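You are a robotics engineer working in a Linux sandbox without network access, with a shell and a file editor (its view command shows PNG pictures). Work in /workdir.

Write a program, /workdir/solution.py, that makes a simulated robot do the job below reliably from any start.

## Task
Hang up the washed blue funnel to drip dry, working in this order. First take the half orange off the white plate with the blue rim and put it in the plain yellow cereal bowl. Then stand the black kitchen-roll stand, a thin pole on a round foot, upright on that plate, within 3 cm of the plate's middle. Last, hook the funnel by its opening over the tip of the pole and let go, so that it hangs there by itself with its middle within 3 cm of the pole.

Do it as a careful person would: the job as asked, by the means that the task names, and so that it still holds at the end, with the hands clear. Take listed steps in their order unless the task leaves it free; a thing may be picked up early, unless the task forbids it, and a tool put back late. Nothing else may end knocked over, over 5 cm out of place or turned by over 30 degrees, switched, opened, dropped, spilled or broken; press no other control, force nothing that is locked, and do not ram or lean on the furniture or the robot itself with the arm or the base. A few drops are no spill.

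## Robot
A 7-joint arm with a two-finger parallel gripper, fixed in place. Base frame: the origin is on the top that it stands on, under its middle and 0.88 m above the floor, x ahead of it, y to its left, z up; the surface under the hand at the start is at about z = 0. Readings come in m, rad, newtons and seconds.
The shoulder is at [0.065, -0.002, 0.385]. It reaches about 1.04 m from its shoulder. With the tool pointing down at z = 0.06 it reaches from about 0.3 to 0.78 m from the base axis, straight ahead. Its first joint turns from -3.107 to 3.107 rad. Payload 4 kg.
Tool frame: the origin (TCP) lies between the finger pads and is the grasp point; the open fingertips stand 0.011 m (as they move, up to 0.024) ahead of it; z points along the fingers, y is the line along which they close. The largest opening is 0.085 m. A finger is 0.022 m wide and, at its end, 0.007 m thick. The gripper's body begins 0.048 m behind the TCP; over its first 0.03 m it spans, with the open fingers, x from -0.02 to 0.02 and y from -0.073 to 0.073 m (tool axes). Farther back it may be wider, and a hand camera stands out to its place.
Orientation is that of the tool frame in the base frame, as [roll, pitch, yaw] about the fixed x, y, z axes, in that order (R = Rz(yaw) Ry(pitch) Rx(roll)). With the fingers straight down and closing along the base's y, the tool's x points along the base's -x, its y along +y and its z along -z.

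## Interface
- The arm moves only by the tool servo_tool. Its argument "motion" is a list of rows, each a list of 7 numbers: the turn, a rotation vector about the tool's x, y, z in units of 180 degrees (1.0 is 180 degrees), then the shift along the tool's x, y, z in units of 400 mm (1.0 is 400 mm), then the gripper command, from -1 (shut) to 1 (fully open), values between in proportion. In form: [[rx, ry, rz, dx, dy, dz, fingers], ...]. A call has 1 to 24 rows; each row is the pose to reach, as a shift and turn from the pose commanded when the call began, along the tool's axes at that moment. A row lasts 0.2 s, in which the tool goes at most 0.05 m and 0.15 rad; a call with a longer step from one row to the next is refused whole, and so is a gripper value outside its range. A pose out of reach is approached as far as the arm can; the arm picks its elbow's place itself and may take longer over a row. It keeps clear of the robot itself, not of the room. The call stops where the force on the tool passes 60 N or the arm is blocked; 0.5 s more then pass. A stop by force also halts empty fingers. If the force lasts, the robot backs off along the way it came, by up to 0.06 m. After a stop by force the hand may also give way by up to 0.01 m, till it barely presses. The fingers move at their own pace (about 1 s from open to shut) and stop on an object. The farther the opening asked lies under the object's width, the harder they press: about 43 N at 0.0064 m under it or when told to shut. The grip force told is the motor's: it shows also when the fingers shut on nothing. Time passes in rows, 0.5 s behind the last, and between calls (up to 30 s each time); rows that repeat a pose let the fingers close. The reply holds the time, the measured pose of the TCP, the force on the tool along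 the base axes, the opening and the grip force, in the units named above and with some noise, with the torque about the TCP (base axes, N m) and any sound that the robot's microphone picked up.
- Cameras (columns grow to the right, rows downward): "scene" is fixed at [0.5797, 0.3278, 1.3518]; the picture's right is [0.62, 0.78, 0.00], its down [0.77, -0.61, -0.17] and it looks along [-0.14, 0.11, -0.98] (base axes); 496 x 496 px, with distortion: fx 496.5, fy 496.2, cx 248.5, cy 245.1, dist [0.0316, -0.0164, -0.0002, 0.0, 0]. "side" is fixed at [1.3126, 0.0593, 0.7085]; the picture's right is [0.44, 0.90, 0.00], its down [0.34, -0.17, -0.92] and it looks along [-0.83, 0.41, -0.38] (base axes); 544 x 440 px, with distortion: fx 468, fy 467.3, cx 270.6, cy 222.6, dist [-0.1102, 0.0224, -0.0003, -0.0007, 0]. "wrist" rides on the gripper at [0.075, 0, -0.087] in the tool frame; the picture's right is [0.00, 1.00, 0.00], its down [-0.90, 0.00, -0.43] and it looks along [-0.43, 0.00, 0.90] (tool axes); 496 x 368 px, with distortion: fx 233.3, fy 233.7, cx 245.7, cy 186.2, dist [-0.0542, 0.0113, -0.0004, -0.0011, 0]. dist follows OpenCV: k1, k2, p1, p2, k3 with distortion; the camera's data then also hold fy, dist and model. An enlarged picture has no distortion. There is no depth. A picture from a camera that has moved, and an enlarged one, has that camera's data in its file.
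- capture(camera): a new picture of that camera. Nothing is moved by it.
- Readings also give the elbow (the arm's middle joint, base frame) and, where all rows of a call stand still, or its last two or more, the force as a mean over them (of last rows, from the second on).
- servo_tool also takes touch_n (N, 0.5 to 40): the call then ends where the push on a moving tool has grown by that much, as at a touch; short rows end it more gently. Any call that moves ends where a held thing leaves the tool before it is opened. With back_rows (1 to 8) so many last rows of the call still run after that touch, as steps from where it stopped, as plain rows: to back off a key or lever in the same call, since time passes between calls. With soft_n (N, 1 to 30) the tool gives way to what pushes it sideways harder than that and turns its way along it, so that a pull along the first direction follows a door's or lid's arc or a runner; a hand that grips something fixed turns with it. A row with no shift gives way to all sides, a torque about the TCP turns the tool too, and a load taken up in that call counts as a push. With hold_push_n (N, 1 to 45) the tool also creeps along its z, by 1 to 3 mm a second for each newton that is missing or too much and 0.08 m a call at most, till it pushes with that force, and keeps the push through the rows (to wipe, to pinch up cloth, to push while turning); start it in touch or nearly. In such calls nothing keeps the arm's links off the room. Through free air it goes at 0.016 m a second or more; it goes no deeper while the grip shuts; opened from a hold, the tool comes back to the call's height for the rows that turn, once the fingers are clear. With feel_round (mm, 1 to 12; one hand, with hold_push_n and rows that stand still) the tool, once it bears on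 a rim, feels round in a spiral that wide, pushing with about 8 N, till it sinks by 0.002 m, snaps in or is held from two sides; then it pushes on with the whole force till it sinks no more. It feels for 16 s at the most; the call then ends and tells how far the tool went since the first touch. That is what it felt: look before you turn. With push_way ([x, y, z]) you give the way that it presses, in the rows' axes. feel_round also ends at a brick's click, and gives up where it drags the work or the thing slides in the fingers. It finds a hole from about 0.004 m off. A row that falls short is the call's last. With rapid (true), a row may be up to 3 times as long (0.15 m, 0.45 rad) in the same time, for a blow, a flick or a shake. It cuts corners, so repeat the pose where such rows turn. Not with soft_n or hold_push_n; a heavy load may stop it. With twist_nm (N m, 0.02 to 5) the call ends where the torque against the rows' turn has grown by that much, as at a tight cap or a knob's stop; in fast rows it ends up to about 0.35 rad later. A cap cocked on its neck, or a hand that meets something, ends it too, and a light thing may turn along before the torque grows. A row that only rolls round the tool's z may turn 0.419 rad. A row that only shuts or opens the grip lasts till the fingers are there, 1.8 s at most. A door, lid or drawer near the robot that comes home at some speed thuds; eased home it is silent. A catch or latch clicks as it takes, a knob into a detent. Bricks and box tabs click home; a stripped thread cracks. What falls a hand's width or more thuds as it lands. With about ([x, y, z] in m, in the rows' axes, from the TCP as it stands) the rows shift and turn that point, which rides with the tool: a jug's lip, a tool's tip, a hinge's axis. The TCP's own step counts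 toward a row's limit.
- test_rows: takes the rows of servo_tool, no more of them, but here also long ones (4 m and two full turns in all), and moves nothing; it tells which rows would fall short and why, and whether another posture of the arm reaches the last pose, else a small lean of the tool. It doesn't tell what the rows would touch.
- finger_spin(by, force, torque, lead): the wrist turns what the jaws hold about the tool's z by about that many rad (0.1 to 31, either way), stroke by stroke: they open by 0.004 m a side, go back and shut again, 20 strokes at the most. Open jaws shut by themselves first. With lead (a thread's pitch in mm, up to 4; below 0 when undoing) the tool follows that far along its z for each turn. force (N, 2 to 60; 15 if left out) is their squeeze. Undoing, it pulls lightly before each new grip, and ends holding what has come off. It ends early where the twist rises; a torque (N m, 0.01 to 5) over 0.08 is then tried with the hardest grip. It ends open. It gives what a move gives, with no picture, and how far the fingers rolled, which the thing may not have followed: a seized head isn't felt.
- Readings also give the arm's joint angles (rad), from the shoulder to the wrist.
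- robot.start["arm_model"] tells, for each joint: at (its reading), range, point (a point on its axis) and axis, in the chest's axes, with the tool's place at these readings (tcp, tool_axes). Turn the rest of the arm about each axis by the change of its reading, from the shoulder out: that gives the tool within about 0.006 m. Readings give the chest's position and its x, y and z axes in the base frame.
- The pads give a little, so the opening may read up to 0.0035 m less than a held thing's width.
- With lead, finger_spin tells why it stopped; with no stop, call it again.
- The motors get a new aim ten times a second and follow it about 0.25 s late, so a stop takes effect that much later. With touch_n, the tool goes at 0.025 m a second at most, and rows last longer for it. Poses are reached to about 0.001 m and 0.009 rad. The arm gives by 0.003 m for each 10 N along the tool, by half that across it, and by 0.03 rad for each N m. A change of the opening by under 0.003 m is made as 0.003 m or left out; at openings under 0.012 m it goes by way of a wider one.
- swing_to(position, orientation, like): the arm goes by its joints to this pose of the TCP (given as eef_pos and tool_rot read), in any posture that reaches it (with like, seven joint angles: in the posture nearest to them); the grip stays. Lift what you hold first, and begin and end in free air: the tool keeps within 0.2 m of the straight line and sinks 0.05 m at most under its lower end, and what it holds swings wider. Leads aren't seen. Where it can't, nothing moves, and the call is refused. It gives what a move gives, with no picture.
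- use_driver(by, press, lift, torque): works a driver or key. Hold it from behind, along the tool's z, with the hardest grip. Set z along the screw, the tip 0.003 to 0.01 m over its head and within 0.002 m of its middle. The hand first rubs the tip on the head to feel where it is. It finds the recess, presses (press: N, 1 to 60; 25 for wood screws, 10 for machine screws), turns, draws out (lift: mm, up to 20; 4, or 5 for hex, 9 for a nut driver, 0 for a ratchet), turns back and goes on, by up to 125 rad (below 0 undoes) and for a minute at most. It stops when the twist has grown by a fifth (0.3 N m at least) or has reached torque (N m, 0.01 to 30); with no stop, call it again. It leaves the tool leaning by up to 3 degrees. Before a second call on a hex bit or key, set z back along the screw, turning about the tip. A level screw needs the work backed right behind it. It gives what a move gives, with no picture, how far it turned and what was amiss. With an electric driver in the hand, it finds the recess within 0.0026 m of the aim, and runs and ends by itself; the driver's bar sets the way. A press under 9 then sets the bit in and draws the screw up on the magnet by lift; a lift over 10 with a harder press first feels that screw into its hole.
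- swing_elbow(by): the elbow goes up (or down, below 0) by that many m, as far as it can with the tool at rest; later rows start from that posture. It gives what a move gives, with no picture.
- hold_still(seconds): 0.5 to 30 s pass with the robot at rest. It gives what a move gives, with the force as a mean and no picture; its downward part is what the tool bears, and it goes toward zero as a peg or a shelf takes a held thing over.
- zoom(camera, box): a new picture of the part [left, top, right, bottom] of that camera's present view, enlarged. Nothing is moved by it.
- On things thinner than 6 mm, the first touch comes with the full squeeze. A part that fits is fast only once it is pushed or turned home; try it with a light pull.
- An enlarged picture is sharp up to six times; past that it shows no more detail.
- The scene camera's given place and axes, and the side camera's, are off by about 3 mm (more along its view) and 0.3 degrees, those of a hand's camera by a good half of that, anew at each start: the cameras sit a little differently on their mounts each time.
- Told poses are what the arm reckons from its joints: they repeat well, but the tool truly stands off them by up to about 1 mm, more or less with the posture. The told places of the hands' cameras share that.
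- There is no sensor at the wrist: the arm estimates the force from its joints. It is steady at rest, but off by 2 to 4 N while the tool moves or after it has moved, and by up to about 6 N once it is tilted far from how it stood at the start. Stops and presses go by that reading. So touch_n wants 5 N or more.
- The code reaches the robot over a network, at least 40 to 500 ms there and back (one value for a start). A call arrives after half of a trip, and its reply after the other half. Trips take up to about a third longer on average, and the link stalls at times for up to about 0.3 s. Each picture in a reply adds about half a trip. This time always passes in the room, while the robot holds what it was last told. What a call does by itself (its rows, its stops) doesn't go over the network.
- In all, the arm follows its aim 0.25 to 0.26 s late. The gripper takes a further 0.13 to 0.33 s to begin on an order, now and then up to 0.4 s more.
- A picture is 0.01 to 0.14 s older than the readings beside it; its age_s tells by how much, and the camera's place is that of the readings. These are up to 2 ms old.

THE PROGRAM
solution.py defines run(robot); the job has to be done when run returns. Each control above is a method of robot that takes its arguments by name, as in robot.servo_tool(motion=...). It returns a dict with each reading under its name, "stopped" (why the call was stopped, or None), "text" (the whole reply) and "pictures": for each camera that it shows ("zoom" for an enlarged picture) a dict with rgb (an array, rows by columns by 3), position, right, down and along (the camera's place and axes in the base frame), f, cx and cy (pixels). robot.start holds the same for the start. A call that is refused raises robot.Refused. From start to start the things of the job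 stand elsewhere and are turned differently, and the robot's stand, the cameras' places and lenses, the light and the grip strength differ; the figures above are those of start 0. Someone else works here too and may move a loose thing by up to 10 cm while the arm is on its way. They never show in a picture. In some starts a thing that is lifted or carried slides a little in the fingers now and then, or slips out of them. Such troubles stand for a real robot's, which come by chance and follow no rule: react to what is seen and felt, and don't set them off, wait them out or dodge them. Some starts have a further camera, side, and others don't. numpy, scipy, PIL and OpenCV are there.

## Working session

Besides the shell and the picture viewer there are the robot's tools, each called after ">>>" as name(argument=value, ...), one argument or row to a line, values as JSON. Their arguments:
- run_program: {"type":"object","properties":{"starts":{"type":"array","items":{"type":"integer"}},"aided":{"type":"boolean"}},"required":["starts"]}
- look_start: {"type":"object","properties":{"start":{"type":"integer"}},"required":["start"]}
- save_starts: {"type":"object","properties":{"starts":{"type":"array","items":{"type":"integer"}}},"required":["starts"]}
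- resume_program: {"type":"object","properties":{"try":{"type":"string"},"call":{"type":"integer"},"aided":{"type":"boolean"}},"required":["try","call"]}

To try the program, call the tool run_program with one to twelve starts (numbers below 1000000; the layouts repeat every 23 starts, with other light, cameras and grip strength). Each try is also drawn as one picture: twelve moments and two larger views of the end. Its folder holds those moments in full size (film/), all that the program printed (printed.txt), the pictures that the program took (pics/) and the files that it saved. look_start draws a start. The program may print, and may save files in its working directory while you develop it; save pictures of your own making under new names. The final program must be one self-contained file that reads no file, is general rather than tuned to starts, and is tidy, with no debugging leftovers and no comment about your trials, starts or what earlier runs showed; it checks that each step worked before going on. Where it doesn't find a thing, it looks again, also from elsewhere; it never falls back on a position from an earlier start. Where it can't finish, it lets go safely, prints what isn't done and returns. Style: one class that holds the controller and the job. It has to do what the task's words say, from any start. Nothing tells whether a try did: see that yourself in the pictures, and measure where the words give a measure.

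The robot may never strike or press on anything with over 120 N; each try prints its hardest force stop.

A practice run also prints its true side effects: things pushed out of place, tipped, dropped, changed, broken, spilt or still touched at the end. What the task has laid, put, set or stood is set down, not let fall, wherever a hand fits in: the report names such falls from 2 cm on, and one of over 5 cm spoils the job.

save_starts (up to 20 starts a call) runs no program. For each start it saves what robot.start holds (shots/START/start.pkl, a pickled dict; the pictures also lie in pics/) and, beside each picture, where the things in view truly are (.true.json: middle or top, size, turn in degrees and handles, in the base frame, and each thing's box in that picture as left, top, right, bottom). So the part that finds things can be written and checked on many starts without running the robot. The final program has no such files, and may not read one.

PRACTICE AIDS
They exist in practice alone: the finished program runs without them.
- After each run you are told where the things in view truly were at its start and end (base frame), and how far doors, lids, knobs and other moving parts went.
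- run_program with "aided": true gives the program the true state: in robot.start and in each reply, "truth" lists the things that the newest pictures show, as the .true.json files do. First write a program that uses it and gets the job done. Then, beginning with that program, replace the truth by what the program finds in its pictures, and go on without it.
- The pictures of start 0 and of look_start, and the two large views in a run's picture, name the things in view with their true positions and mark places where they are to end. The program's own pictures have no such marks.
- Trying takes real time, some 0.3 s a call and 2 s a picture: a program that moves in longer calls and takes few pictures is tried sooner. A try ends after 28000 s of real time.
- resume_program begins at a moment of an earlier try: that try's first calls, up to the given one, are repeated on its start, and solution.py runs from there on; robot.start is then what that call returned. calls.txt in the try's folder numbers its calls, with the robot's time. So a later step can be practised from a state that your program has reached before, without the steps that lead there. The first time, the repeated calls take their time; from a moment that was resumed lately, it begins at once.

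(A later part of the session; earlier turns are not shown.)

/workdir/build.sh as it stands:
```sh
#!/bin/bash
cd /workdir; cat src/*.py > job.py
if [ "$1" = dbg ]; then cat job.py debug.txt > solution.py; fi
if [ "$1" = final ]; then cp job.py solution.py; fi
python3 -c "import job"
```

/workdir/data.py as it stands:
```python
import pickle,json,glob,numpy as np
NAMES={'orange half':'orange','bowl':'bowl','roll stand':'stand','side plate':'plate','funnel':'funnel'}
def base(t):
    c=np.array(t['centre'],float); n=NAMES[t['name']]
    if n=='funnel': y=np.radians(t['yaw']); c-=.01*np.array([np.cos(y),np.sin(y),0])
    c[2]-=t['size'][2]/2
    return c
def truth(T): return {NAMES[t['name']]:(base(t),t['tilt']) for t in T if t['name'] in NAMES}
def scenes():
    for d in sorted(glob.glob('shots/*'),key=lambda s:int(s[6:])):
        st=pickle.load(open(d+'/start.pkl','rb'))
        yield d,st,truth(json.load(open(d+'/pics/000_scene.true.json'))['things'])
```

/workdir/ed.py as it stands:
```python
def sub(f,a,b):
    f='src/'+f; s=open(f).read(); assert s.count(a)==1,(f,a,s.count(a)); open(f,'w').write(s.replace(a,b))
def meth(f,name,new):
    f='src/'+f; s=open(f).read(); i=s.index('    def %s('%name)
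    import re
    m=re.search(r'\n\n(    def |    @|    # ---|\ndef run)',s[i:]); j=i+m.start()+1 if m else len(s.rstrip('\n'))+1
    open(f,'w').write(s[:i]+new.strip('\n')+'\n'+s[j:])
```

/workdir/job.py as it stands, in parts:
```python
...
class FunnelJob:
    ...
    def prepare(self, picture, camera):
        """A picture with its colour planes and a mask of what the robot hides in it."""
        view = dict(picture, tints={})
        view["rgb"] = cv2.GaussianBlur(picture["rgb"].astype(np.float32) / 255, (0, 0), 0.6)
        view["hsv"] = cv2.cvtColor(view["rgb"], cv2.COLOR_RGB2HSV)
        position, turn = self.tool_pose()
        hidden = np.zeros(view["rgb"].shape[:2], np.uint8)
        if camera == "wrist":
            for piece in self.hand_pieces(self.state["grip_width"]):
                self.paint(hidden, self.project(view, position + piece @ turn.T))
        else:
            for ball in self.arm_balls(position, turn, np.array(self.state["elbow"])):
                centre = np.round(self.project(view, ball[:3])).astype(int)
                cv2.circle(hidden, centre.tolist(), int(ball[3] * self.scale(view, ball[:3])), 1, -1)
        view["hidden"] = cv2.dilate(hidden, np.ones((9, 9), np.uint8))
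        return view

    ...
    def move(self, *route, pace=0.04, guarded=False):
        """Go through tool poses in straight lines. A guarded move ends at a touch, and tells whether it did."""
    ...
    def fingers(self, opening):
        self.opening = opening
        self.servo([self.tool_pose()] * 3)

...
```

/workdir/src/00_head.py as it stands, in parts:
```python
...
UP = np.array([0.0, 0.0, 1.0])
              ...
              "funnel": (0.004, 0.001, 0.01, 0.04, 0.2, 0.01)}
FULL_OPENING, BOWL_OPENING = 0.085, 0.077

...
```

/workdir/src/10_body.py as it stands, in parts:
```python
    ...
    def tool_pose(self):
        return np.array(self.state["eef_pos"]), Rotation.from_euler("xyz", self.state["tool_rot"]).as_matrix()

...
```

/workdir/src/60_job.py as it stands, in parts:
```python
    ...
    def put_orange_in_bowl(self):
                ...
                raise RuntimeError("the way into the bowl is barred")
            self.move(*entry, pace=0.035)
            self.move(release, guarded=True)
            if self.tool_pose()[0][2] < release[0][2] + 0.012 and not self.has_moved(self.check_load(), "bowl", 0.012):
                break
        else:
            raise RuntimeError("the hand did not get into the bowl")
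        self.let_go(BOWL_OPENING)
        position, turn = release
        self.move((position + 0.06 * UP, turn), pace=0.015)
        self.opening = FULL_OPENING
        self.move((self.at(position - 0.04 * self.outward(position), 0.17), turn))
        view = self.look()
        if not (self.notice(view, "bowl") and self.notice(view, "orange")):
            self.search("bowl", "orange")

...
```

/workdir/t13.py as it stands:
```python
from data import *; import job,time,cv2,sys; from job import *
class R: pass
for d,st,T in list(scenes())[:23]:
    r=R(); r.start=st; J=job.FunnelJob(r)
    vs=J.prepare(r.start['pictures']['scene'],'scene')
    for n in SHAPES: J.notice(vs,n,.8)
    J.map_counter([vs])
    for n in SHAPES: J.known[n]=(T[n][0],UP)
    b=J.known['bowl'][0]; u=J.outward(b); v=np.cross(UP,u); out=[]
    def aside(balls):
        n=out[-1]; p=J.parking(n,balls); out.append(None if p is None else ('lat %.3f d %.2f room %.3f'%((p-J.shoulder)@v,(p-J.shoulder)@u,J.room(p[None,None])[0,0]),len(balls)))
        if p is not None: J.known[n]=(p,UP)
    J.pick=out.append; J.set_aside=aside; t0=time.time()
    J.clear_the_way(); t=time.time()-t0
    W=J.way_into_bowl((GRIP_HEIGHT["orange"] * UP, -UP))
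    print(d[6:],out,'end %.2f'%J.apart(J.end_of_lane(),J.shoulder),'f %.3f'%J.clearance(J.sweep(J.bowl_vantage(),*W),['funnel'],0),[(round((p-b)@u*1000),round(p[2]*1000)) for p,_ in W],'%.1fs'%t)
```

```bash
cd /workdir && python3 - <<'E'
from ed import *
sub('00_head.py','FULL_OPENING, BOWL_OPENING = 0.085, 0.077','FULL_OPENING, BOWL_OPENING = 0.085, 0.072')
sub('60_job.py','''        position, turn = release
        self.move((position + 0.06 * UP, turn), pace=0.015)
''','''        position, turn = self.tool_pose()
        self.move((position + 0.009 * UP, turn))
        self.fingers(BOWL_OPENING + 0.005)
        self.move((position + 0.06 * UP, turn), pace=0.015)
''')
E
./build.sh dbg; python3 t13.py | cut -c1-230 | head -12
```

```text
0 ['stand', ('lat -0.111 d 0.52 room 0.076', 13352)] end 0.56 f 0.065 [(-68, 108), (-54, 108), (-40, 94), (-26, 82), (-12, 73), (-12, 63)] 0.7s
1 ['stand', ('lat -0.127 d 0.49 room 0.083', 13558)] end 0.58 f 0.094 [(-74, 107), (-60, 107), (-46, 107), (-32, 86), (-18, 77), (-4, 66), (-4, 57)] 0.5s
2 ['stand', ('lat -0.133 d 0.50 room 0.076', 14194)] end 0.55 f 0.071 [(-76, 108), (-62, 108), (-48, 103), (-34, 85), (-20, 78), (-6, 70), (-6, 62)] 0.5s
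3 ['stand', ('lat -0.129 d 0.50 room 0.079', 13326)] end 0.58 f 0.071 [(-74, 105), (-60, 105), (-46, 105), (-32, 91), (-18, 77), (-4, 66), (-4, 54)] 0.5s
4 ['stand', ('lat -0.100 d 0.46 room 0.054', 13768)] end 0.57 f 0.068 [(-72, 108), (-58, 108), (-44, 102), (-30, 84), (-16, 75), (-2, 69), (-2, 61)] 0.5s
5 ['stand', ('lat -0.115 d 0.54 room 0.079', 13770)] end 0.57 f 0.049 [(-74, 108), (-60, 108), (-46, 102), (-32, 85), (-18, 77), (-4, 69), (-4, 61)] 0.5s
6 ['stand', ('lat -0.109 d 0.56 room 0.085', 13306)] end 0.56 f 0.068 [(-74, 107), (-60, 107), (-46, 107), (-32, 86), (-18, 77), (-4, 66), (-4, 57)] 0.5s
7 ['stand', ('lat -0.120 d 0.52 room 0.078', 13960)] end 0.57 f 0.060 [(-80, 108), (-66, 108), (-52, 108), (-38, 94), (-24, 81), (-10, 71), (-10, 62)] 0.4s
8 ['stand', ('lat -0.119 d 0.55 room 0.107', 13352)] end 0.57 f 0.055 [(-72, 104), (-58, 104), (-44, 104), (-30, 89), (-16, 76), (-2, 66), (-2, 52)] 0.5s
9 ['stand', ('lat -0.125 d 0.55 room 0.129', 13506)] end 0.58 f 0.093 [(-68, 108), (-54, 108), (-40, 98), (-26, 83), (-12, 72), (-12, 61)] 0.5s
10 ['stand', ('lat -0.109 d 0.53 room 0.078', 13354)] end 0.56 f 0.067 [(-76, 106), (-62, 106), (-48, 106), (-34, 90), (-20, 79), (-6, 67), (-6, 57)] 0.5s
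11 ['stand', ('lat -0.123 d 0.51 room 0.089', 13566)] end 0.58 f 0.057 [(-72, 104), (-58, 104), (-44, 104), (-30, 89), (-16, 76), (-2, 66), (-2, 52)] 0.5s
```

>>> run_program(
  starts=[41,25,31,24,30,33,37,43,23,27,35,45],
  aided=true,
)

```text
start 41: the program ran to its end; ended at 323 s after 221 calls; force stops 0; side effects: none; picture: runs/012_start41/film.png
truly, at the start (base frame, m): orange half middle [0.219, 0.191, 0.025], turned -135.0 degrees; bowl middle [0.598, 0.685, 0.031], turned 50.0 degrees; roll stand middle [0.399, 0.296, 0.15], turned 61.0 degrees; side plate middle [0.219, 0.191, 0.008], turned -135.0 degrees; funnel middle [0.559, 0.502, 0.063], turned -135.0 degrees; kettle lid middle [0.537, -0.116, 0.215], turned to -0.0 degrees (shut 0.0, open 82.0)
truly, at the end (base frame, m): orange half middle [0.598, 0.685, 0.026], turned -136.0 degrees; bowl middle [0.598, 0.685, 0.031], turned 50.0 degrees; roll stand middle [0.219, 0.191, 0.159], turned 62.0 degrees; side plate middle [0.219, 0.191, 0.008], turned -135.0 degrees; funnel middle [0.213, 0.199, 0.306], turned 128.0 degrees
truly, parts that move: kettle lid turns from 0 (shut) to 82 (open) degrees: -0 at the start, -0 to -0 on the way, -0 at the end; moka pot lid turns from 0 (shut) to 105 (open) degrees: -0 at the start, -0 to -0 on the way, -0 at the end; kitchen scale tare button slides from 0 (shut) to 2 (open) mm: -0 at the start, -0 to -0 on the way, -0 at the end; microwave timer dial turns from 0 (shut) to 300 (open) degrees: -0 at the start, -0 to -0 on the way, -0 at the end; microwave power dial turns from 0 (shut) to 270 (open) degrees: 270 at the start, 270 to 270 on the way, 270 at the end
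Setback: the stand has slid in the fingers.
Setback: the stand has slid in the fingers.
Setback: the stand has slid in the fingers.
Setback: the stand has slid in the fingers.
Setback: the orange has slid in the fingers.
Setback: the stand has slid in the fingers.
Done.

start 25: the program ran to its end; ended at 167 s after 115 calls; force stops 0; side effects: none; picture: runs/012_start25/film.png
truly, at the start (base frame, m): orange half middle [0.29, -0.02, 0.025], turned -180.0 degrees; bowl middle [1.034, -0.021, 0.031], turned 179.0 degrees; roll stand middle [0.508, 0.056, 0.15], turned 29.0 degrees; side plate middle [0.29, -0.02, 0.008], turned -180.0 degrees; funnel middle [0.75, -0.04, 0.063], turned -180.0 degrees; kettle lid middle [0.298, -0.462, 0.215], turned to -0.0 degrees (shut 0.0, open 82.0)
truly, at the end (base frame, m): orange half middle [1.015, -0.023, 0.023], turned 14.0 degrees; bowl middle [1.034, -0.021, 0.031], turned 179.0 degrees; roll stand middle [0.29, -0.019, 0.159], turned 17.0 degrees; side plate middle [0.29, -0.02, 0.008], turned 180.0 degrees; funnel middle [0.29, -0.01, 0.306], turned 86.0 degrees
truly, parts that move: kettle lid turns from 0 (shut) to 82 (open) degrees: -0 at the start, -0 to -0 on the way, -0 at the end; moka pot lid turns from 0 (shut) to 105 (open) degrees: -0 at the start, -0 to -0 on the way, -0 at the end; kitchen scale tare button slides from 0 (shut) to 2 (open) mm: -0 at the start, -0 to -0 on the way, -0 at the end; microwave power dial turns from 0 (shut) to 270 (open) degrees: 270 at the start, 270 to 270 on the way, 270 at the end; microwave timer dial turns from 0 (shut) to 300 (open) degrees: -0 at the start, -0 to -0 on the way, -0 at the end
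Done.

start 31: the program ran to its end; ended at 220 s after 168 calls; force stops 0; side effects: none; picture: runs/012_start31/film.png
truly, at the start (base frame, m): orange half middle [0.219, 0.191, 0.025], turned -135.0 degrees; bowl middle [0.665, 0.658, 0.031], turned 59.0 degrees; roll stand middle [0.458, 0.393, 0.15], turned 120.0 degrees; side plate middle [0.219, 0.191, 0.008], turned -135.0 degrees; funnel middle [0.559, 0.502, 0.063], turned -135.0 degrees
truly, at the end (base frame, m): orange half middle [0.665, 0.658, 0.026], turned -150.0 degrees; bowl middle [0.665, 0.658, 0.031], turned 59.0 degrees; roll stand middle [0.22, 0.191, 0.159], turned 130.0 degrees; side plate middle [0.219, 0.191, 0.008], turned -135.0 degrees; funnel middle [0.213, 0.199, 0.307], turned 132.0 degrees
truly, parts that move: moka pot lid turns from 0 (shut) to 105 (open) degrees: -0 at the start, -0 to -0 on the way, -0 at the end; coffee mill crank turns from 0 (shut) to 360 (open) degrees: 0 at the start, 0 to 0 on the way, 0 at the end; kitchen scale tare button slides from 0 (shut) to 2 (open) mm: -0 at the start, -0 to -0 on the way, -0 at the end; coffee mill drawer slides from 0 (shut) to 84 (open) mm: 0 at the start, 0 to 0 on the way, 0 at the end; kettle lid turns from 0 (shut) to 82 (open) degrees: -0 at the start, -0 to -0 on the way, -0 at the end
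Setback: the orange has slipped out of the fingers.
Setback: the stand has slid in the fingers.
Setback: the stand has slid in the fingers.
Done.

start 24: the program ran to its end; ended at 198 s after 114 calls; force stops 0; side effects: none; picture: runs/012_start24/film.png
truly, at the start (base frame, m): orange half middle [0.219, 0.191, 0.025], turned -135.0 degrees; bowl middle [0.648, 0.733, 0.031], turned 60.0 degrees; roll stand middle [0.356, 0.343, 0.15], turned -114.0 degrees; side plate middle [0.219, 0.191, 0.008], turned -135.0 degrees; funnel middle [0.559, 0.502, 0.063], turned -135.0 degrees
truly, at the end (base frame, m): orange half middle [0.649, 0.734, 0.026], turned -143.0 degrees; bowl middle [0.648, 0.733, 0.031], turned 60.0 degrees; roll stand middle [0.219, 0.191, 0.159], turned -113.0 degrees; side plate middle [0.219, 0.191, 0.008], turned -135.0 degrees; funnel middle [0.212, 0.197, 0.307], turned 140.0 degrees
truly, parts that move: moka pot lid turns from 0 (shut) to 105 (open) degrees: -0 at the start, -0 to -0 on the way, -0 at the end; kitchen scale tare button slides from 0 (shut) to 2 (open) mm: -0 at the start, -0 to -0 on the way, -0 at the end; kettle lid turns from 0 (shut) to 82 (open) degrees: -0 at the start, -0 to -0 on the way, -0 at the end; microwave power dial turns from 0 (shut) to 270 (open) degrees: 270 at the start, 270 to 270 on the way, 270 at the end; microwave timer dial turns from 0 (shut) to 300 (open) degrees: -0 at the start, -0 to -0 on the way, -0 at the end
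Done.

start 30: the program ran to its end; ended at 186 s after 129 calls; force stops 0; side effects: none; picture: runs/012_start30/film.png
truly, at the start (base frame, m): orange half middle [0.219, 0.191, 0.025], turned -135.0 degrees; bowl middle [0.705, 0.728, 0.031], turned 111.0 degrees; roll stand middle [0.382, 0.377, 0.15], turned -73.0 degrees; side plate middle [0.219, 0.191, 0.008], turned -135.0 degrees; funnel middle [0.559, 0.502, 0.063], turned -135.0 degrees
truly, at the end (base frame, m): orange half middle [0.705, 0.729, 0.026], turned -141.0 degrees; bowl middle [0.705, 0.728, 0.031], turned 111.0 degrees; roll stand middle [0.219, 0.191, 0.159], turned -74.0 degrees; side plate middle [0.219, 0.191, 0.008], turned -135.0 degrees; funnel middle [0.213, 0.199, 0.306], turned 129.0 degrees
truly, parts that move: moka pot lid turns from 0 (shut) to 105 (open) degrees: -0 at the start, -0 to -0 on the way, -0 at the end; kitchen scale tare button slides from 0 (shut) to 2 (open) mm: -0 at the start, -0 to -0 on the way, -0 at the end; kettle lid turns from 0 (shut) to 82 (open) degrees: -0 at the start, -0 to -0 on the way, -0 at the end; microwave power dial turns from 0 (shut) to 270 (open) degrees: 270 at the start, 270 to 270 on the way, 270 at the end; microwave timer dial turns from 0 (shut) to 300 (open) degrees: -0 at the start, -0 to -0 on the way, -0 at the end
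Setback: the stand has slid in the fingers.
Done.

start 33: the program ran to its end; ended at 283 s after 208 calls; force stops 0; side effects: orange half was let fall 3 cm into its place; picture: runs/012_start33/film.png
truly, at the start (base frame, m): orange half middle [0.219, 0.191, 0.025], turned -135.0 degrees; bowl middle [0.732, 0.654, 0.031], turned 64.0 degrees; roll stand middle [0.397, 0.372, 0.15], turned 170.0 degrees; side plate middle [0.219, 0.191, 0.008], turned -135.0 degrees; funnel middle [0.559, 0.502, 0.063], turned -135.0 degrees
truly, at the end (base frame, m): orange half middle [0.732, 0.655, 0.026], turned -120.0 degrees; bowl middle [0.732, 0.654, 0.031], turned 65.0 degrees; roll stand middle [0.22, 0.189, 0.158], turned 173.0 degrees; side plate middle [0.221, 0.19, 0.008], turned -131.0 degrees; funnel middle [0.215, 0.198, 0.305], turned 126.0 degrees
truly, parts that move: moka pot lid turns from 0 (shut) to 105 (open) degrees: -0 at the start, -0 to -0 on the way, -0 at the end; kettle lid turns from 0 (shut) to 82 (open) degrees: -0 at the start, -0 to -0 on the way, -0 at the end; coffee mill crank turns from 0 (shut) to 360 (open) degrees: 0 at the start, 0 to 0 on the way, 0 at the end; kitchen scale tare button slides from 0 (shut) to 2 (open) mm: -0 at the start, -0 to -0 on the way, -0 at the end; microwave timer dial turns from 0 (shut) to 300 (open) degrees: -0 at the start, -0 to -0 on the way, -0 at the end; microwave power dial turns from 0 (shut) to 270 (open) degrees: 270 at the start, 270 to 270 on the way, 270 at the end
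Setback: the orange has slipped out of the fingers.
Setback: the orange has slipped out of the fingers.
Setback: the orange has slipped out of the fingers.
Setback: the funnel has slid in the fingers.
Setback: the funnel has slid in the fingers.
Done.

start 37: the program ran to its end; ended at 167 s after 114 calls; force stops 0; side effects: none; picture: runs/012_start37/film.png
truly, at the start (base frame, m): orange half middle [0.191, -0.219, 0.025], turned 135.0 degrees; bowl middle [0.701, -0.682, 0.031], turned 136.0 degrees; roll stand middle [0.475, -0.372, 0.15], turned -130.0 degrees; side plate middle [0.191, -0.219, 0.008], turned 135.0 degrees; funnel middle [0.502, -0.559, 0.063], turned 135.0 degrees
truly, at the end (base frame, m): orange half middle [0.702, -0.683, 0.026], turned 150.0 degrees; bowl middle [0.701, -0.682, 0.031], turned 136.0 degrees; roll stand middle [0.191, -0.219, 0.158], turned -147.0 degrees; side plate middle [0.191, -0.219, 0.008], turned 135.0 degrees; funnel middle [0.198, -0.213, 0.305], turned 42.0 degrees
truly, parts that move: moka pot lid turns from 0 (shut) to 105 (open) degrees: -0 at the start, -0 to -0 on the way, -0 at the end; coffee mill crank turns from 0 (shut) to 360 (open) degrees: 0 at the start, 0 to 0 on the way, 0 at the end; kitchen scale tare button slides from 0 (shut) to 2 (open) mm: -0 at the start, -0 to -0 on the way, -0 at the end; microwave power dial turns from 0 (shut) to 270 (open) degrees: 270 at the start, 270 to 270 on the way, 270 at the end; microwave timer dial turns from 0 (shut) to 300 (open) degrees: -0 at the start, -0 to -0 on the way, -0 at the end; kettle lid turns from 0 (shut) to 82 (open) degrees: -0 at the start, -0 to -0 on the way, -0 at the end
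Done.

start 43: the program ran to its end; ended at 149 s after 115 calls; force stops 0; side effects: none; picture: runs/012_start43/film.png
truly, at the start (base frame, m): orange half middle [0.219, 0.191, 0.025], turned -135.0 degrees; bowl middle [0.67, 0.634, 0.031], turned 152.0 degrees; roll stand middle [0.291, 0.383, 0.15], turned 129.0 degrees; side plate middle [0.219, 0.191, 0.008], turned -135.0 degrees; funnel middle [0.559, 0.502, 0.063], turned -135.0 degrees
truly, at the end (base frame, m): orange half middle [0.671, 0.634, 0.026], turned -149.0 degrees; bowl middle [0.67, 0.634, 0.031], turned 152.0 degrees; roll stand middle [0.22, 0.191, 0.158], turned 122.0 degrees; side plate middle [0.219, 0.191, 0.008], turned -135.0 degrees; funnel middle [0.211, 0.197, 0.306], turned 140.0 degrees
truly, parts that move: moka pot lid turns from 0 (shut) to 105 (open) degrees: -0 at the start, -0 to -0 on the way, -0 at the end; kitchen scale tare button slides from 0 (shut) to 2 (open) mm: -0 at the start, -0 to -0 on the way, -0 at the end; kettle lid turns from 0 (shut) to 82 (open) degrees: -0 at the start, -0 to -0 on the way, -0 at the end; coffee mill crank turns from 0 (shut) to 360 (open) degrees: 0 at the start, 0 to 0 on the way, 0 at the end; microwave timer dial turns from 0 (shut) to 300 (open) degrees: -0 at the start, -0 to -0 on the way, -0 at the end; microwave power dial turns from 0 (shut) to 270 (open) degrees: 270 at the start, 270 to 270 on the way, 270 at the end
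Done.

start 23: the program ran to its end; ended at 164 s after 110 calls; force stops 0; side effects: orange half was let fall 4 cm into its place; picture: runs/012_start23/film.png
truly, at the start (base frame, m): orange half middle [0.219, 0.191, 0.025], turned -135.0 degrees; bowl middle [0.741, 0.704, 0.031], turned -26.0 degrees; roll stand middle [0.37, 0.416, 0.15], turned 2.0 degrees; side plate middle [0.219, 0.191, 0.008], turned -135.0 degrees; funnel middle [0.559, 0.502, 0.063], turned -135.0 degrees; kettle lid middle [0.537, -0.116, 0.215], turned to -0.0 degrees (shut 0.0, open 82.0)
truly, at the end (base frame, m): orange half middle [0.723, 0.693, 0.023], turned 31.0 degrees; bowl middle [0.741, 0.704, 0.031], turned -26.0 degrees; roll stand middle [0.219, 0.191, 0.159], turned 0.0 degrees; side plate middle [0.219, 0.191, 0.008], turned -135.0 degrees; funnel middle [0.211, 0.197, 0.305], turned 140.0 degrees
truly, parts that move: kettle lid turns from 0 (shut) to 82 (open) degrees: -0 at the start, -0 to -0 on the way, -0 at the end; moka pot lid turns from 0 (shut) to 105 (open) degrees: -0 at the start, -0 to -0 on the way, -0 at the end; kitchen scale tare button slides from 0 (shut) to 2 (open) mm: -0 at the start, -0 to -0 on the way, -0 at the end; microwave power dial turns from 0 (shut) to 270 (open) degrees: 270 at the start, 270 to 270 on the way, 270 at the end; microwave timer dial turns from 0 (shut) to 300 (open) degrees: -0 at the start, -0 to -0 on the way, -0 at the end
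Done.

start 27: the program ran to its end; ended at 266 s after 198 calls; force stops 0; side effects: orange half was let fall 4 cm into its place; picture: runs/012_start27/film.png
truly, at the start (base frame, m): orange half middle [0.219, 0.191, 0.025], turned -135.0 degrees; bowl middle [0.687, 0.733, 0.031], turned 0.0 degrees; roll stand middle [0.445, 0.364, 0.15], turned 52.0 degrees; side plate middle [0.219, 0.191, 0.008], turned -135.0 degrees; funnel middle [0.559, 0.502, 0.063], turned -135.0 degrees
truly, at the end (base frame, m): orange half middle [0.688, 0.733, 0.026], turned -135.0 degrees; bowl middle [0.687, 0.733, 0.031], turned 0.0 degrees; roll stand middle [0.219, 0.191, 0.159], turned 62.0 degrees; side plate middle [0.219, 0.19, 0.008], turned -134.0 degrees; funnel middle [0.213, 0.198, 0.305], turned 127.0 degrees
truly, parts that move: moka pot lid turns from 0 (shut) to 105 (open) degrees: -0 at the start, -0 to -0 on the way, -0 at the end; kettle lid turns from 0 (shut) to 82 (open) degrees: -0 at the start, -0 to -0 on the way, -0 at the end; kitchen scale tare button slides from 0 (shut) to 2 (open) mm: -0 at the start, -0 to -0 on the way, -0 at the end; microwave power dial turns from 0 (shut) to 270 (open) degrees: 270 at the start, 270 to 270 on the way, 270 at the end; microwave timer dial turns from 0 (shut) to 300 (open) degrees: -0 at the start, -0 to -0 on the way, -0 at the end
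Setback: the orange has slid in the fingers.
Setback: the orange has slipped out of the fingers.
Setback: the stand has slid in the fingers.
Setback: the funnel has slid in the fingers.
Done.

start 35: the program ran to its end; ended at 160 s after 115 calls; force stops 0; side effects: none; picture: runs/012_start35/film.png
truly, at the start (base frame, m): orange half middle [0.191, -0.219, 0.025], turned 135.0 degrees; bowl middle [0.699, -0.715, 0.031], turned 62.0 degrees; roll stand middle [0.414, -0.39, 0.15], turned 93.0 degrees; side plate middle [0.191, -0.219, 0.008], turned 135.0 degrees; funnel middle [0.502, -0.559, 0.063], turned 135.0 degrees; kettle lid middle [-0.116, -0.537, 0.215], turned to -0.0 degrees (shut 0.0, open 82.0)
truly, at the end (base frame, m): orange half middle [0.7, -0.715, 0.026], turned 149.0 degrees; bowl middle [0.7, -0.715, 0.031], turned 62.0 degrees; roll stand middle [0.191, -0.219, 0.159], turned 87.0 degrees; side plate middle [0.191, -0.219, 0.008], turned 135.0 degrees; funnel middle [0.198, -0.212, 0.305], turned 47.0 degrees
truly, parts that move: kettle lid turns from 0 (shut) to 82 (open) degrees: -0 at the start, -0 to -0 on the way, -0 at the end; moka pot lid turns from 0 (shut) to 105 (open) degrees: -0 at the start, -0 to -0 on the way, -0 at the end; kitchen scale tare button slides from 0 (shut) to 2 (open) mm: -0 at the start, -0 to -0 on the way, -0 at the end; microwave power dial turns from 0 (shut) to 270 (open) degrees: 270 at the start, 270 to 270 on the way, 270 at the end; microwave timer dial turns from 0 (shut) to 300 (open) degrees: -0 at the start, -0 to -0 on the way, -0 at the end
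Done.

start 45: the program ran to its end; ended at 140 s after 108 calls; force stops 0; side effects: none; picture: runs/012_start45/film.png
truly, at the start (base frame, m): orange half middle [0.219, 0.191, 0.025], turned -135.0 degrees; bowl middle [0.683, 0.738, 0.031], turned -147.0 degrees; roll stand middle [0.331, 0.321, 0.15], turned -128.0 degrees; side plate middle [0.219, 0.191, 0.008], turned -135.0 degrees; funnel middle [0.559, 0.502, 0.063], turned -135.0 degrees
truly, at the end (base frame, m): orange half middle [0.673, 0.73, 0.023], turned 61.0 degrees; bowl middle [0.683, 0.738, 0.031], turned -147.0 degrees; roll stand middle [0.219, 0.191, 0.158], turned -128.0 degrees; side plate middle [0.219, 0.191, 0.008], turned -135.0 degrees; funnel middle [0.212, 0.198, 0.306], turned 133.0 degrees
truly, parts that move: moka pot lid turns from 0 (shut) to 105 (open) degrees: -0 at the start, -0 to -0 on the way, -0 at the end; kitchen scale tare button slides from 0 (shut) to 2 (open) mm: -0 at the start, -0 to -0 on the way, -0 at the end; kettle lid turns from 0 (shut) to 82 (open) degrees: -0 at the start, -0 to -0 on the way, -0 at the end; microwave power dial turns from 0 (shut) to 270 (open) degrees: 270 at the start, 270 to 270 on the way, 270 at the end; microwave timer dial turns from 0 (shut) to 300 (open) degrees: -0 at the start, -0 to -0 on the way, -0 at the end
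Done.
```

```bash
cd /workdir && for s in 23 27 33 25 41; do echo == $s; grep -v '  true [brsf]' runs/012_start$s/trace.txt | cut -c1-200 | grep -B5 -A5 'fingers (0.0720)'; done; ls runs/012_start23 runs/012_start23/film
```

```text
== 23
 #45 t70.9 move (([0.733  0.6956 0.0708],z[ 0.56  0.58 -0.59])) {'pace': 0.035} -> False [0.7332, 0.6964, 0.0713] w 0.0656 F [-1.2, -0.1, -1.9]
 #46 t72.2 move (([0.733  0.6956 0.0625],z[ 0.56  0.58 -0.59])) {'guarded': True} -> False [0.733, 0.6946, 0.0622] w 0.0656 F [0.0, -0.5, -1.0]
      true orange half [0.735, 0.697, 0.064] 58
 #47 t72.2 check_load ()  -> view ([-0.0013 -0.0007  0.0245],[ 0.0449 -0.0284 -0.9986]) slide 0.0009 ([0.7458 0.7088 0.0468],[-0.564  -0.5432  0.622 ])
 #47 t72.2 notice (view,bowl)  -> True ([0.7371 0.7029 0.    ],[0. 0. 1.])
 #48 t74.3 fingers (0.0720)  -> None [0.7329, 0.6954, 0.0626] w 0.0729 F [1.1, -0.1, -0.5]
 #49 t75.5 move (([0.7329 0.6954 0.0716],z[ 0.56  0.58 -0.59]))  -> False [0.7334, 0.6945, 0.0711] w 0.0729 F [0.4, -0.1, -0.5]
 #50 t77.2 fingers (0.0770)  -> None [0.7332, 0.6947, 0.0713] w 0.0775 F [0.4, -0.1, -0.6]
 #51 t79.0 move (([0.7329 0.6954 0.1226],z[ 0.56  0.58 -0.59])) {'pace': 0.015} -> False [0.7326, 0.6961, 0.123] w 0.0775 F [0.4, 0.0, -0.6]
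 #52 t81.1 move (([0.7051 0.6667 0.17  ],z[ 0.56  0.58 -0.59]))  -> False [0.7051, 0.6664, 0.1687] w 0.0853 F [-1.2, 0.8, 0.4]
      true orange half [0.723, 0.693, 0.023] 162
== 27
 #81 t122.3 move (([0.6831 0.7278 0.0711],z[ 0.5   0.58 -0.64])) {'pace': 0.035} -> False [0.6824, 0.7275, 0.0701] w 0.0664 F [0.8, 2.3, -2.3]
 #82 t123.5 move (([0.6831 0.7278 0.0608],z[ 0.5   0.58 -0.64])) {'guarded': True} -> False [0.6842, 0.7273, 0.0619] w 0.0668 F [-0.9, 1.2, -2.0]
      true orange half [0.679, 0.724, 0.069] 30
 #83 t123.5 check_load ()  -> view ([0.0013 0.0007 0.0043],[-0.5917 -0.0292  0.8056]) slide 0.0020 ([0.6874 0.73   0.0602],[ 0.1358  0.1996 -0.9704])
 #83 t123.5 notice (view,bowl)  -> True ([0.6908 0.734  0.    ],[0. 0. 1.])
 #84 t125.0 fingers (0.0720)  -> None [0.6841, 0.7275, 0.0619] w 0.0724 F [-1.0, 0.9, 0.2]
 #85 t126.0 move (([0.6841 0.7275 0.0709],z[ 0.5   0.58 -0.64]))  -> False [0.6837, 0.7281, 0.0707] w 0.0724 F [-1.1, 2.6, -1.7]
 #86 t127.5 fingers (0.0770)  -> None [0.6837, 0.7281, 0.0707] w 0.0775 F [-1.1, 2.6, -1.9]
 #87 t129.1 move (([0.6841 0.7275 0.1219],z[ 0.5   0.58 -0.64])) {'pace': 0.015} -> False [0.6842, 0.7279, 0.122] w 0.0775 F [-1.4, 1.3, -0.9]
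 #88 t131.1 move (([0.6581 0.6971 0.17  ],z[ 0.5   0.58 -0.64]))  -> False [0.6572, 0.6972, 0.1695] w 0.0853 F [-0.9, 1.8, -0.7]
      true orange half [0.688, 0.733, 0.026] 5
== 33
 #100 t151.0 move (([0.7323 0.6539 0.0656],z[ 0.5   0.48 -0.72])) {'pace': 0.035} -> False [0.7311, 0.6543, 0.0657] w 0.0664 F [-1.4, -1.9, 0.0]
 #101 t152.1 move (([0.7323 0.6539 0.0568],z[ 0.5   0.48 -0.72])) {'guarded': True} -> False [0.7327, 0.6537, 0.0566] w 0.0664 F [-1.4, -1.6, 0.7]
      true orange half [0.732, 0.655, 0.055] 44
 #102 t152.1 check_load ()  -> view ([-0.0018 -0.0003  0.0194],[ 0.075  -0.0152 -0.9971]) slide 0.0017 ([0.7413 0.6623 0.0414],[-0.4732 -0.4271  0.7705])
 #102 t152.1 notice (view,bowl)  -> True ([0.7321 0.6548 0.    ],[0. 0. 1.])
 #103 t153.8 fingers (0.0720)  -> None [0.7328, 0.6536, 0.0565] w 0.0724 F [-1.5, -1.5, 1.7]
 #104 t154.7 move (([0.7328 0.6536 0.0655],z[ 0.5   0.48 -0.72]))  -> False [0.7326, 0.6537, 0.0653] w 0.0724 F [-1.4, -2.1, 2.4]
 #105 t156.3 fingers (0.0770)  -> None [0.7326, 0.6538, 0.0656] w 0.0776 F [-1.5, -2.0, 2.0]
 #106 t157.8 move (([0.7328 0.6536 0.1165],z[ 0.5   0.48 -0.72])) {'pace': 0.015} -> False [0.7327, 0.6532, 0.1161] w 0.0776 F [-1.2, -1.3, 1.7]
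 #107 t159.2 move (([0.7041 0.6257 0.17  ],z[ 0.5   0.48 -0.72]))  -> False [0.7047, 0.6258, 0.1715] w 0.0852 F [-1.0, -1.7, 2.1]
      true orange half [0.732, 0.655, 0.026] 6
== 25
 #49 t74.2 move (([ 1.0225 -0.0204  0.0714],z[ 0.79 -0.02 -0.62])) {'pace': 0.035} -> False [1.0226, -0.0207, 0.0719] w 0.0655 F [-0.7, -2.5, -1.6]
 #50 t75.6 move (([ 1.0225 -0.0204  0.0616],z[ 0.79 -0.02 -0.62])) {'guarded': True} -> False [1.0225, -0.0198, 0.0618] w 0.0655 F [-1.1, -2.1, -1.9]
      true orange half [1.024, -0.021, 0.06] 60
 #51 t75.6 check_load ()  -> view ([0.0004 0.0015 0.0234],[-0.0262  0.0029 -0.9997]) slide 0.0030 ([ 1.0413 -0.0216  0.0479],[-0.8082  0.0072  0.5888])
 #51 t75.6 notice (view,bowl)  -> True ([ 1.0347 -0.0215  0.    ],[0. 0. 1.])
 #52 t77.7 fingers (0.0720)  -> None [1.0224, -0.0208, 0.0617] w 0.0718 F [-0.5, -2.2, -0.9]
 #53 t78.9 move (([ 1.0224 -0.0208  0.0707],z[ 0.79 -0.01 -0.61]))  -> False [1.0227, -0.0207, 0.0699] w 0.0718 F [-1.4, -1.6, -1.7]
 #54 t80.6 fingers (0.0770)  -> None [1.0228, -0.0205, 0.0702] w 0.0777 F [-1.6, -1.7, -2.3]
 #55 t82.4 move (([ 1.0224 -0.0208  0.1217],z[ 0.79 -0.01 -0.61])) {'pace': 0.015} -> False [1.0226, -0.0206, 0.1223] w 0.0777 F [-0.8, -1.3, -2.4]
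 #56 t84.5 move (([ 0.9824 -0.0199  0.17  ],z[ 0.79 -0.01 -0.61]))  -> False [0.9825, -0.0193, 0.1691] w 0.0851 F [-0.9, -2.0, -1.7]
      true orange half [1.015, -0.023, 0.023] 168
== 41
 #138 t208.5 move (([0.5933 0.6801 0.067 ],z[ 0.27  0.34 -0.9 ])) {'pace': 0.035} -> False [0.5935, 0.6799, 0.0663] w 0.062 F [0.4, -1.8, 1.1]
 #139 t210.1 move (([0.5933 0.6801 0.0503],z[ 0.27  0.34 -0.9 ])) {'guarded': True} -> False [0.5925, 0.6802, 0.0498] w 0.062 F [-1.2, -1.2, 1.4]
      true orange half [0.597, 0.684, 0.042] 26
 #140 t210.1 check_load ()  -> view ([-0.0022  0.0009  0.034 ],[ 0.08   -0.0056 -0.9968]) slide 0.0109 ([0.6013 0.6897 0.0182],[-0.2327 -0.2816  0.9309])
 #140 t210.1 notice (view,bowl)  -> True ([0.5961 0.685  0.    ],[0. 0. 1.])
 #141 t212.1 fingers (0.0720)  -> None [0.5927, 0.6801, 0.0499] w 0.0724 F [-1.3, -0.9, 2.5]
 #142 t213.2 move (([0.5927 0.6801 0.0589],z[ 0.27  0.34 -0.9 ]))  -> False [0.5928, 0.6801, 0.0595] w 0.0724 F [-0.3, -1.1, 1.0]
 #143 t214.7 fingers (0.0770)  -> None [0.593, 0.6799, 0.0589] w 0.0772 F [-0.7, -0.8, 0.7]
 #144 t216.4 move (([0.5927 0.6801 0.1099],z[ 0.27  0.34 -0.9 ])) {'pace': 0.015} -> False [0.5928, 0.6798, 0.1097] w 0.0772 F [-0.3, -1.1, 1.3]
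 #145 t218.0 move (([0.568  0.6486 0.17  ],z[ 0.27  0.34 -0.9 ]))  -> False [0.5669, 0.648, 0.1701] w 0.0852 F [-0.7, -1.0, 0.1]
      true orange half [0.598, 0.685, 0.026] 5
runs/012_start23:
calls.txt
film
film.png
log.pkl
pics
printed.txt
solution.py
trace.txt

runs/012_start23/film:
00_0s.png
01_11s.png
02_29s.png
03_42s.png
04_59s.png
05_72s.png
06_95s.png
07_104s.png
08_122s.png
09_138s.png
10_163s.png
11_164s.png
```

```bash
cd /workdir && grep -v '  true [brsf]' runs/012_start27/trace.txt | cut -c1-200 | awk '/#3[0-9] t/{p=1} p' | sed -n 4,112p | grep -v '^ *!'
```

```text
      true orange half [0.225, 0.197, 0.044] 3
  #32 t46.7 check_load ()  -> view ([-0.0019  0.0007  0.0203],[ 0.0153 -0.0096 -0.9998]) slide 0.0010 ([0.2263 0.1975 0.0258],[0.0078 0.0108 0.9999])
  #33 t49.2 move (([0.2916 0.2754 0.0464],z[ 0.    0.02 -1.  ])) {'pace': 0.02} -> False [0.2909, 0.2755, 0.0462] w 0.0592 F [-1.2, -0.7, 0.9]
      true orange half [0.285, 0.27, 0.029] 23
  #34 t49.2 check_load ()  -> view ([-0.01    0.0002  0.031 ],[ 0.0587 -0.0066 -0.9983]) slide 0.0140 ([0.2846 0.268  0.0151],[0.0333 0.0396 0.9987])
> free_hand ()
 > set_aside ()
  #35 t50.9 parking (orange,None)  -> [0.3147 0.338  0.    ] 
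  > carry ([0.3147 0.338  0.026 ],0.0500,inf)
STOP [0.2906, 0.2745, 0.0589] 0.0467 stopped in row 2: the held thing left the tool; the commanded pose is now the measured one None
STOP [0.2456, 0.221, 0.0691] 0.0 stopped in row 2: the held thing left the tool; the commanded pose is now the measured one None
 #38 t57.2 fingers (0.0850)  -> None [0.2448, 0.2206, 0.0695] w 0.0848 F [-0.6, 0.3, -1.1]
 #39 t59.0 move (([0.2448 0.2206 0.1595],z[ 0.04  0.05 -1.  ])) {'pace': 0.02} -> False [0.2452, 0.221, 0.1574] w 0.0848 F [-0.6, -0.2, -2.9]
> search (orange)
 #40 t63.2 move (([0.2452 0.221  0.48  ],z[ 0.04  0.05 -1.  ])) {'pace': 0.02} -> False [0.2465, 0.2207, 0.4795] w 0.0848 F [0.3, 0.6, -1.8]
      true orange half [0.251, 0.229, 0.029] 8
 #42 t64.8 notice (view,orange,0.6000)  -> True ([0.2537 0.2346 0.0075],[0. 0. 1.])
> put_orange_in_bowl ()
 > clear_the_way ()
  #42 t64.8 parking (stand,arr)  -> [0.4874 0.3153 0.    ] 
  #42 t64.8 parking (funnel,arr)  -> [0.549  0.4727 0.    ] 
 > pick (orange)
  #43 t68.2 move (([0.2537 0.2346 0.1155],z[ 0.  0. -1.]))  -> False [0.2547, 0.2355, 0.1149] w 0.0848 F [-1.3, 1.5, -0.5]
      true orange half [0.251, 0.229, 0.029] 8
  #44 t68.2 notice (view,orange)  -> True ([0.2537 0.2308 0.0075],[0. 0. 1.])
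  #45 t69.4 move (([0.2537 0.2308 0.0955],z[ 0.  0. -1.]))  -> False [0.2536, 0.2305, 0.0956] w 0.0848 F [0.5, 0.1, -0.1]
  #46 t73.0 move (([0.2537 0.2308 0.0255],z[ 0.  0. -1.])) {'guarded': True} -> False [0.2542, 0.2306, 0.026] w 0.0848 F [-0.5, 0.5, 0.1]
      true orange half [0.251, 0.229, 0.029] 8
  #47 t73.0 notice (view,orange)  -> True ([0.2552 0.2337 0.0131],[-0.0975 -0.1546  0.9832])
  #48 t75.5 fingers (0.0000)  -> None [0.2541, 0.2306, 0.0296] w 0.0668 F [0.6, -0.1, 11.4]
      true orange half [0.253, 0.23, 0.029] 3
  #49 t75.5 check_load ()  -> view ([0.0034 0.     0.0165],[-0.1252  0.0331 -0.9916]) slide 0.0058 ([0.2565 0.2332 0.0131],[-0.0672 -0.1202  0.9905])
 > carry ([0.4349 0.4432 0.026 ],0.1000)
  #50 t77.0 move (([0.2552 0.2326 0.0428],z[-0.06 -0.12 -0.99])) {'pace': 0.02} -> False [0.2558, 0.2325, 0.0389] w 0.0664 F [-1.1, -0.1, -0.4]
      true orange half [0.254, 0.23, 0.038] 1
  #51 t77.0 check_load ()  -> view ([0.0016 0.0003 0.0182],[-0.1066  0.039  -0.9935]) slide 0.0025 ([0.2558 0.2313 0.0207],[0.0271 0.0127 0.9996])
STOP [0.3049, 0.2917, 0.0432] 0.0024 stopped in row 4: the held thing left the tool; the commanded pose is now the measured one None
> free_hand ()
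 #54 t83.0 fingers (0.0850)  -> None [0.305, 0.2916, 0.0431] w 0.0853 F [-0.3, -0.4, -0.8]
 #55 t84.8 move (([0.305  0.2916 0.1331],z[-0.05 -0.11 -0.99])) {'pace': 0.02} -> False [0.3045, 0.2915, 0.1329] w 0.0853 F [-0.4, -0.3, -0.9]
> search (orange)
 #56 t89.2 move (([0.3045 0.2915 0.48  ],z[-0.04 -0.11 -0.99])) {'pace': 0.02} -> False [0.3045, 0.2915, 0.4806] w 0.0853 F [0.2, 0.1, -0.1]
      true orange half [0.266, 0.245, 0.033] 15
 #58 t91.4 notice (view,orange,0.6000)  -> True ([0.2669 0.2487 0.    ],[0. 0. 1.])
> put_orange_in_bowl ()
 > clear_the_way ()
  #58 t91.4 parking (stand,arr)  -> [0.4874 0.3153 0.    ] 
  #58 t91.4 parking (funnel,arr)  -> [0.539  0.4827 0.    ] 
 > pick (orange)
  #59 t95.1 move (([0.2669 0.2487 0.108 ],z[ 0.  0. -1.]))  -> False [0.2676, 0.248, 0.1086] w 0.0853 F [-0.6, 0.2, -0.1]
      true orange half [0.266, 0.245, 0.033] 15
  #60 t95.1 notice (view,orange)  -> True ([0.2715 0.251  0.0178],[-0.1711 -0.2435  0.9547])
  #61 t96.3 move (([0.2715 0.251  0.088 ],z[ 0.  0. -1.]))  -> False [0.2706, 0.2499, 0.0881] w 0.0853 F [-0.3, -0.6, 0.4]
  #62 t99.9 move (([0.2715 0.251  0.018 ],z[ 0.  0. -1.])) {'guarded': True} -> True [0.2723, 0.2515, 0.0266] w 0.0853 F [-2.2, -0.5, 3.0]
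  #63 t100.9 move (([0.2723 0.2515 0.0316],z[-0. -0. -1.])) {'pace': 0.02} -> False [0.2731, 0.2527, 0.0294] w 0.0853 F [0.9, 0.6, -1.3]
      true orange half [0.285, 0.271, 0.029] 22
  #64 t100.9 notice (view,orange)  -> True ([0.2859 0.268  0.0193],[-0.2903 -0.2522 -0.9231])
  #65 t102.3 move (([0.2715 0.251  0.108 ],z[ 0.  0. -1.]))  -> False [0.2709, 0.2508, 0.1085] w 0.0853 F [1.1, 0.7, 0.3]
  #66 t103.3 move (([0.2859 0.268  0.108 ],z[ 0.  0. -1.]))  -> False [0.2862, 0.2676, 0.1078] w 0.0853 F [-0.2, 0.5, 0.5]
      true orange half [0.285, 0.271, 0.029] 22
  #67 t103.3 notice (view,orange)  -> True ([0.2845 0.2672 0.0132],[0.0898 0.1128 0.9895])
  #68 t104.5 move (([0.2845 0.2672 0.088 ],z[ 0.  0. -1.]))  -> False [0.2844, 0.2671, 0.0881] w 0.0853 F [-0.3, 0.4, 0.6]
  #69 t108.1 move (([0.2845 0.2672 0.018 ],z[ 0.  0. -1.])) {'guarded': True} -> False [0.285, 0.2669, 0.0181] w 0.0853 F [0.7, 1.3, -1.1]
      true orange half [0.285, 0.271, 0.029] 22
  #70 t108.1 notice (view,orange)  -> True ([0.286  0.2689 0.0189],[-0.3655 -0.3912 -0.8446])
  #71 t110.1 fingers (0.0000)  -> None [0.2852, 0.2673, 0.0191] w 0.0668 F [0.3, 0.1, 2.6]
      true orange half [0.287, 0.27, 0.029] 22
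  #72 t110.1 check_load ()  -> view ([0.0015 0.0012 0.0024],[-0.5455 -0.0296  0.8376]) slide 0.0143 ([0.2871 0.2676 0.0167],[-0.3733 -0.4021 -0.836 ])
 > carry ([0.4327 0.4395 0.026 ],0.1000)
  #73 t113.0 move (([0.3328 0.3239 0.0621],z[ 0.38  0.4  -0.84])) {'pace': 0.02} -> False [0.3322, 0.3238, 0.0613] w 0.0668 F [0.0, 1.4, -2.2]
      true orange half [0.33, 0.323, 0.071] 12
  #74 t113.0 check_load ()  -> view ([0.0011 0.0016 0.0041],[-0.5574 -0.0284  0.8297]) slide 0.0018 ([0.3355 0.3251 0.0586],[-0.0056 -0.0152 -0.9999])
  #75 t114.9 move (([0.3969 0.4    0.0637],z[ 0.38  0.41 -0.83])) {'pace': 0.02} -> False [0.3976, 0.3999, 0.0639] w 0.0668 F [-1.0, 1.3, -3.2]
      true orange half [0.395, 0.398, 0.073] 13
  #76 t114.9 check_load ()  -> view ([0.0012 0.0009 0.0038],[-0.5619 -0.0288  0.8267]) slide 0.0015 ([0.4004 0.4016 0.0615],[-3.1e-03  4.0e-04 -1.0e+00])
  #77 t116.4 move (([0.4298 0.4378 0.0634],z[ 0.39  0.41 -0.83])) {'pace': 0.02} -> False [0.43, 0.4381, 0.0633] w 0.0664 F [-0.3, -0.2, -2.3]
      true orange half [0.427, 0.437, 0.072] 15
  #78 t116.4 check_load ()  -> view ([0.0015 0.0012 0.0039],[-0.571  -0.0272  0.8205]) slide 0.0016 ([0.4332 0.4399 0.0609],[-0.0084 -0.0095 -0.9999])
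 #79 t119.2 move (([0.5802 0.6139 0.18  ],z[ 0.37  0.43 -0.83]))  -> False [0.5804, 0.6132, 0.1803] w 0.0664 F [0.6, 2.5, -1.7]
      true orange half [0.577, 0.612, 0.189] 15
 #80 t119.2 check_load ()  -> view ([0.0013 0.001  0.0046],[-0.5806 -0.0279  0.8137]) slide 0.0023 ([0.5835 0.6154 0.1772],[-0.0324  0.003  -0.9995])
 #80 t119.2 notice (view,bowl)  -> True ([0.6896 0.7354 0.    ],[0. 0. 1.])
 #81 t122.3 move (([0.6831 0.7278 0.0711],z[ 0.5   0.58 -0.64])) {'pace': 0.035} -> False [0.6824, 0.7275, 0.0701] w 0.0664 F [0.8, 2.3, -2.3]
 #82 t123.5 move (([0.6831 0.7278 0.0608],z[ 0.5   0.58 -0.64])) {'guarded': True} -> False [0.6842, 0.7273, 0.0619] w 0.0668 F [-0.9, 1.2, -2.0]
      true orange half [0.679, 0.724, 0.069] 30
 #83 t123.5 check_load ()  -> view ([0.0013 0.0007 0.0043],[-0.5917 -0.0292  0.8056]) slide 0.0020 ([0.6874 0.73   0.0602],[ 0.1358  0.1996 -0.9704])
 #83 t123.5 notice (view,bowl)  -> True ([0.6908 0.734  0.    ],[0. 0. 1.])
 #84 t125.0 fingers (0.0720)  -> None [0.6841, 0.7275, 0.0619] w 0.0724 F [-1.0, 0.9, 0.2]
 #85 t126.0 move (([0.6841 0.7275 0.0709],z[ 0.5   0.58 -0.64]))  -> False [0.6837, 0.7281, 0.0707] w 0.0724 F [-1.1, 2.6, -1.7]
 #86 t127.5 fingers (0.0770)  -> None [0.6837, 0.7281, 0.0707] w 0.0775 F [-1.1, 2.6, -1.9]
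 #87 t129.1 move (([0.6841 0.7275 0.1219],z[ 0.5   0.58 -0.64])) {'pace': 0.015} -> False [0.6842, 0.7279, 0.122] w 0.0775 F [-1.4, 1.3, -0.9]
 #88 t131.1 move (([0.6581 0.6971 0.17  ],z[ 0.5   0.58 -0.64]))  -> False [0.6572, 0.6972, 0.1695] w 0.0853 F [-0.9, 1.8, -0.7]
      true orange half [0.688, 0.733, 0.026] 5
 #89 t131.1 notice (view,bowl)  -> True ([0.6881 0.7334 0.    ],[0. 0. 1.])
 #89 t131.1 notice (view,orange)  -> True ([0.6881 0.7334 0.005 ],[0. 0. 1.])
> put_stand_on_plate ()
 > pick (stand)
  #90 t133.6 move (([0.6572 0.6972 0.42  ],z[ 0.5   0.58 -0.64]))  -> False [0.6576, 0.6971, 0.4205] w 0.0853 F [-0.9, 1.8, -1.9]
  #91 t136.6 move (([0.4874 0.3153 0.42  ],z[ 0.  0. -1.]))  -> False [0.488, 0.315, 0.4209] w 0.0853 F [-0.1, -0.4, -1.7]
  #92 t138.5 move (([0.4874 0.3153 0.354 ],z[ 0.  0. -1.]))  -> False [0.4878, 0.316, 0.3543] w 0.0853 F [1.5, 0.8, -0.5]
```

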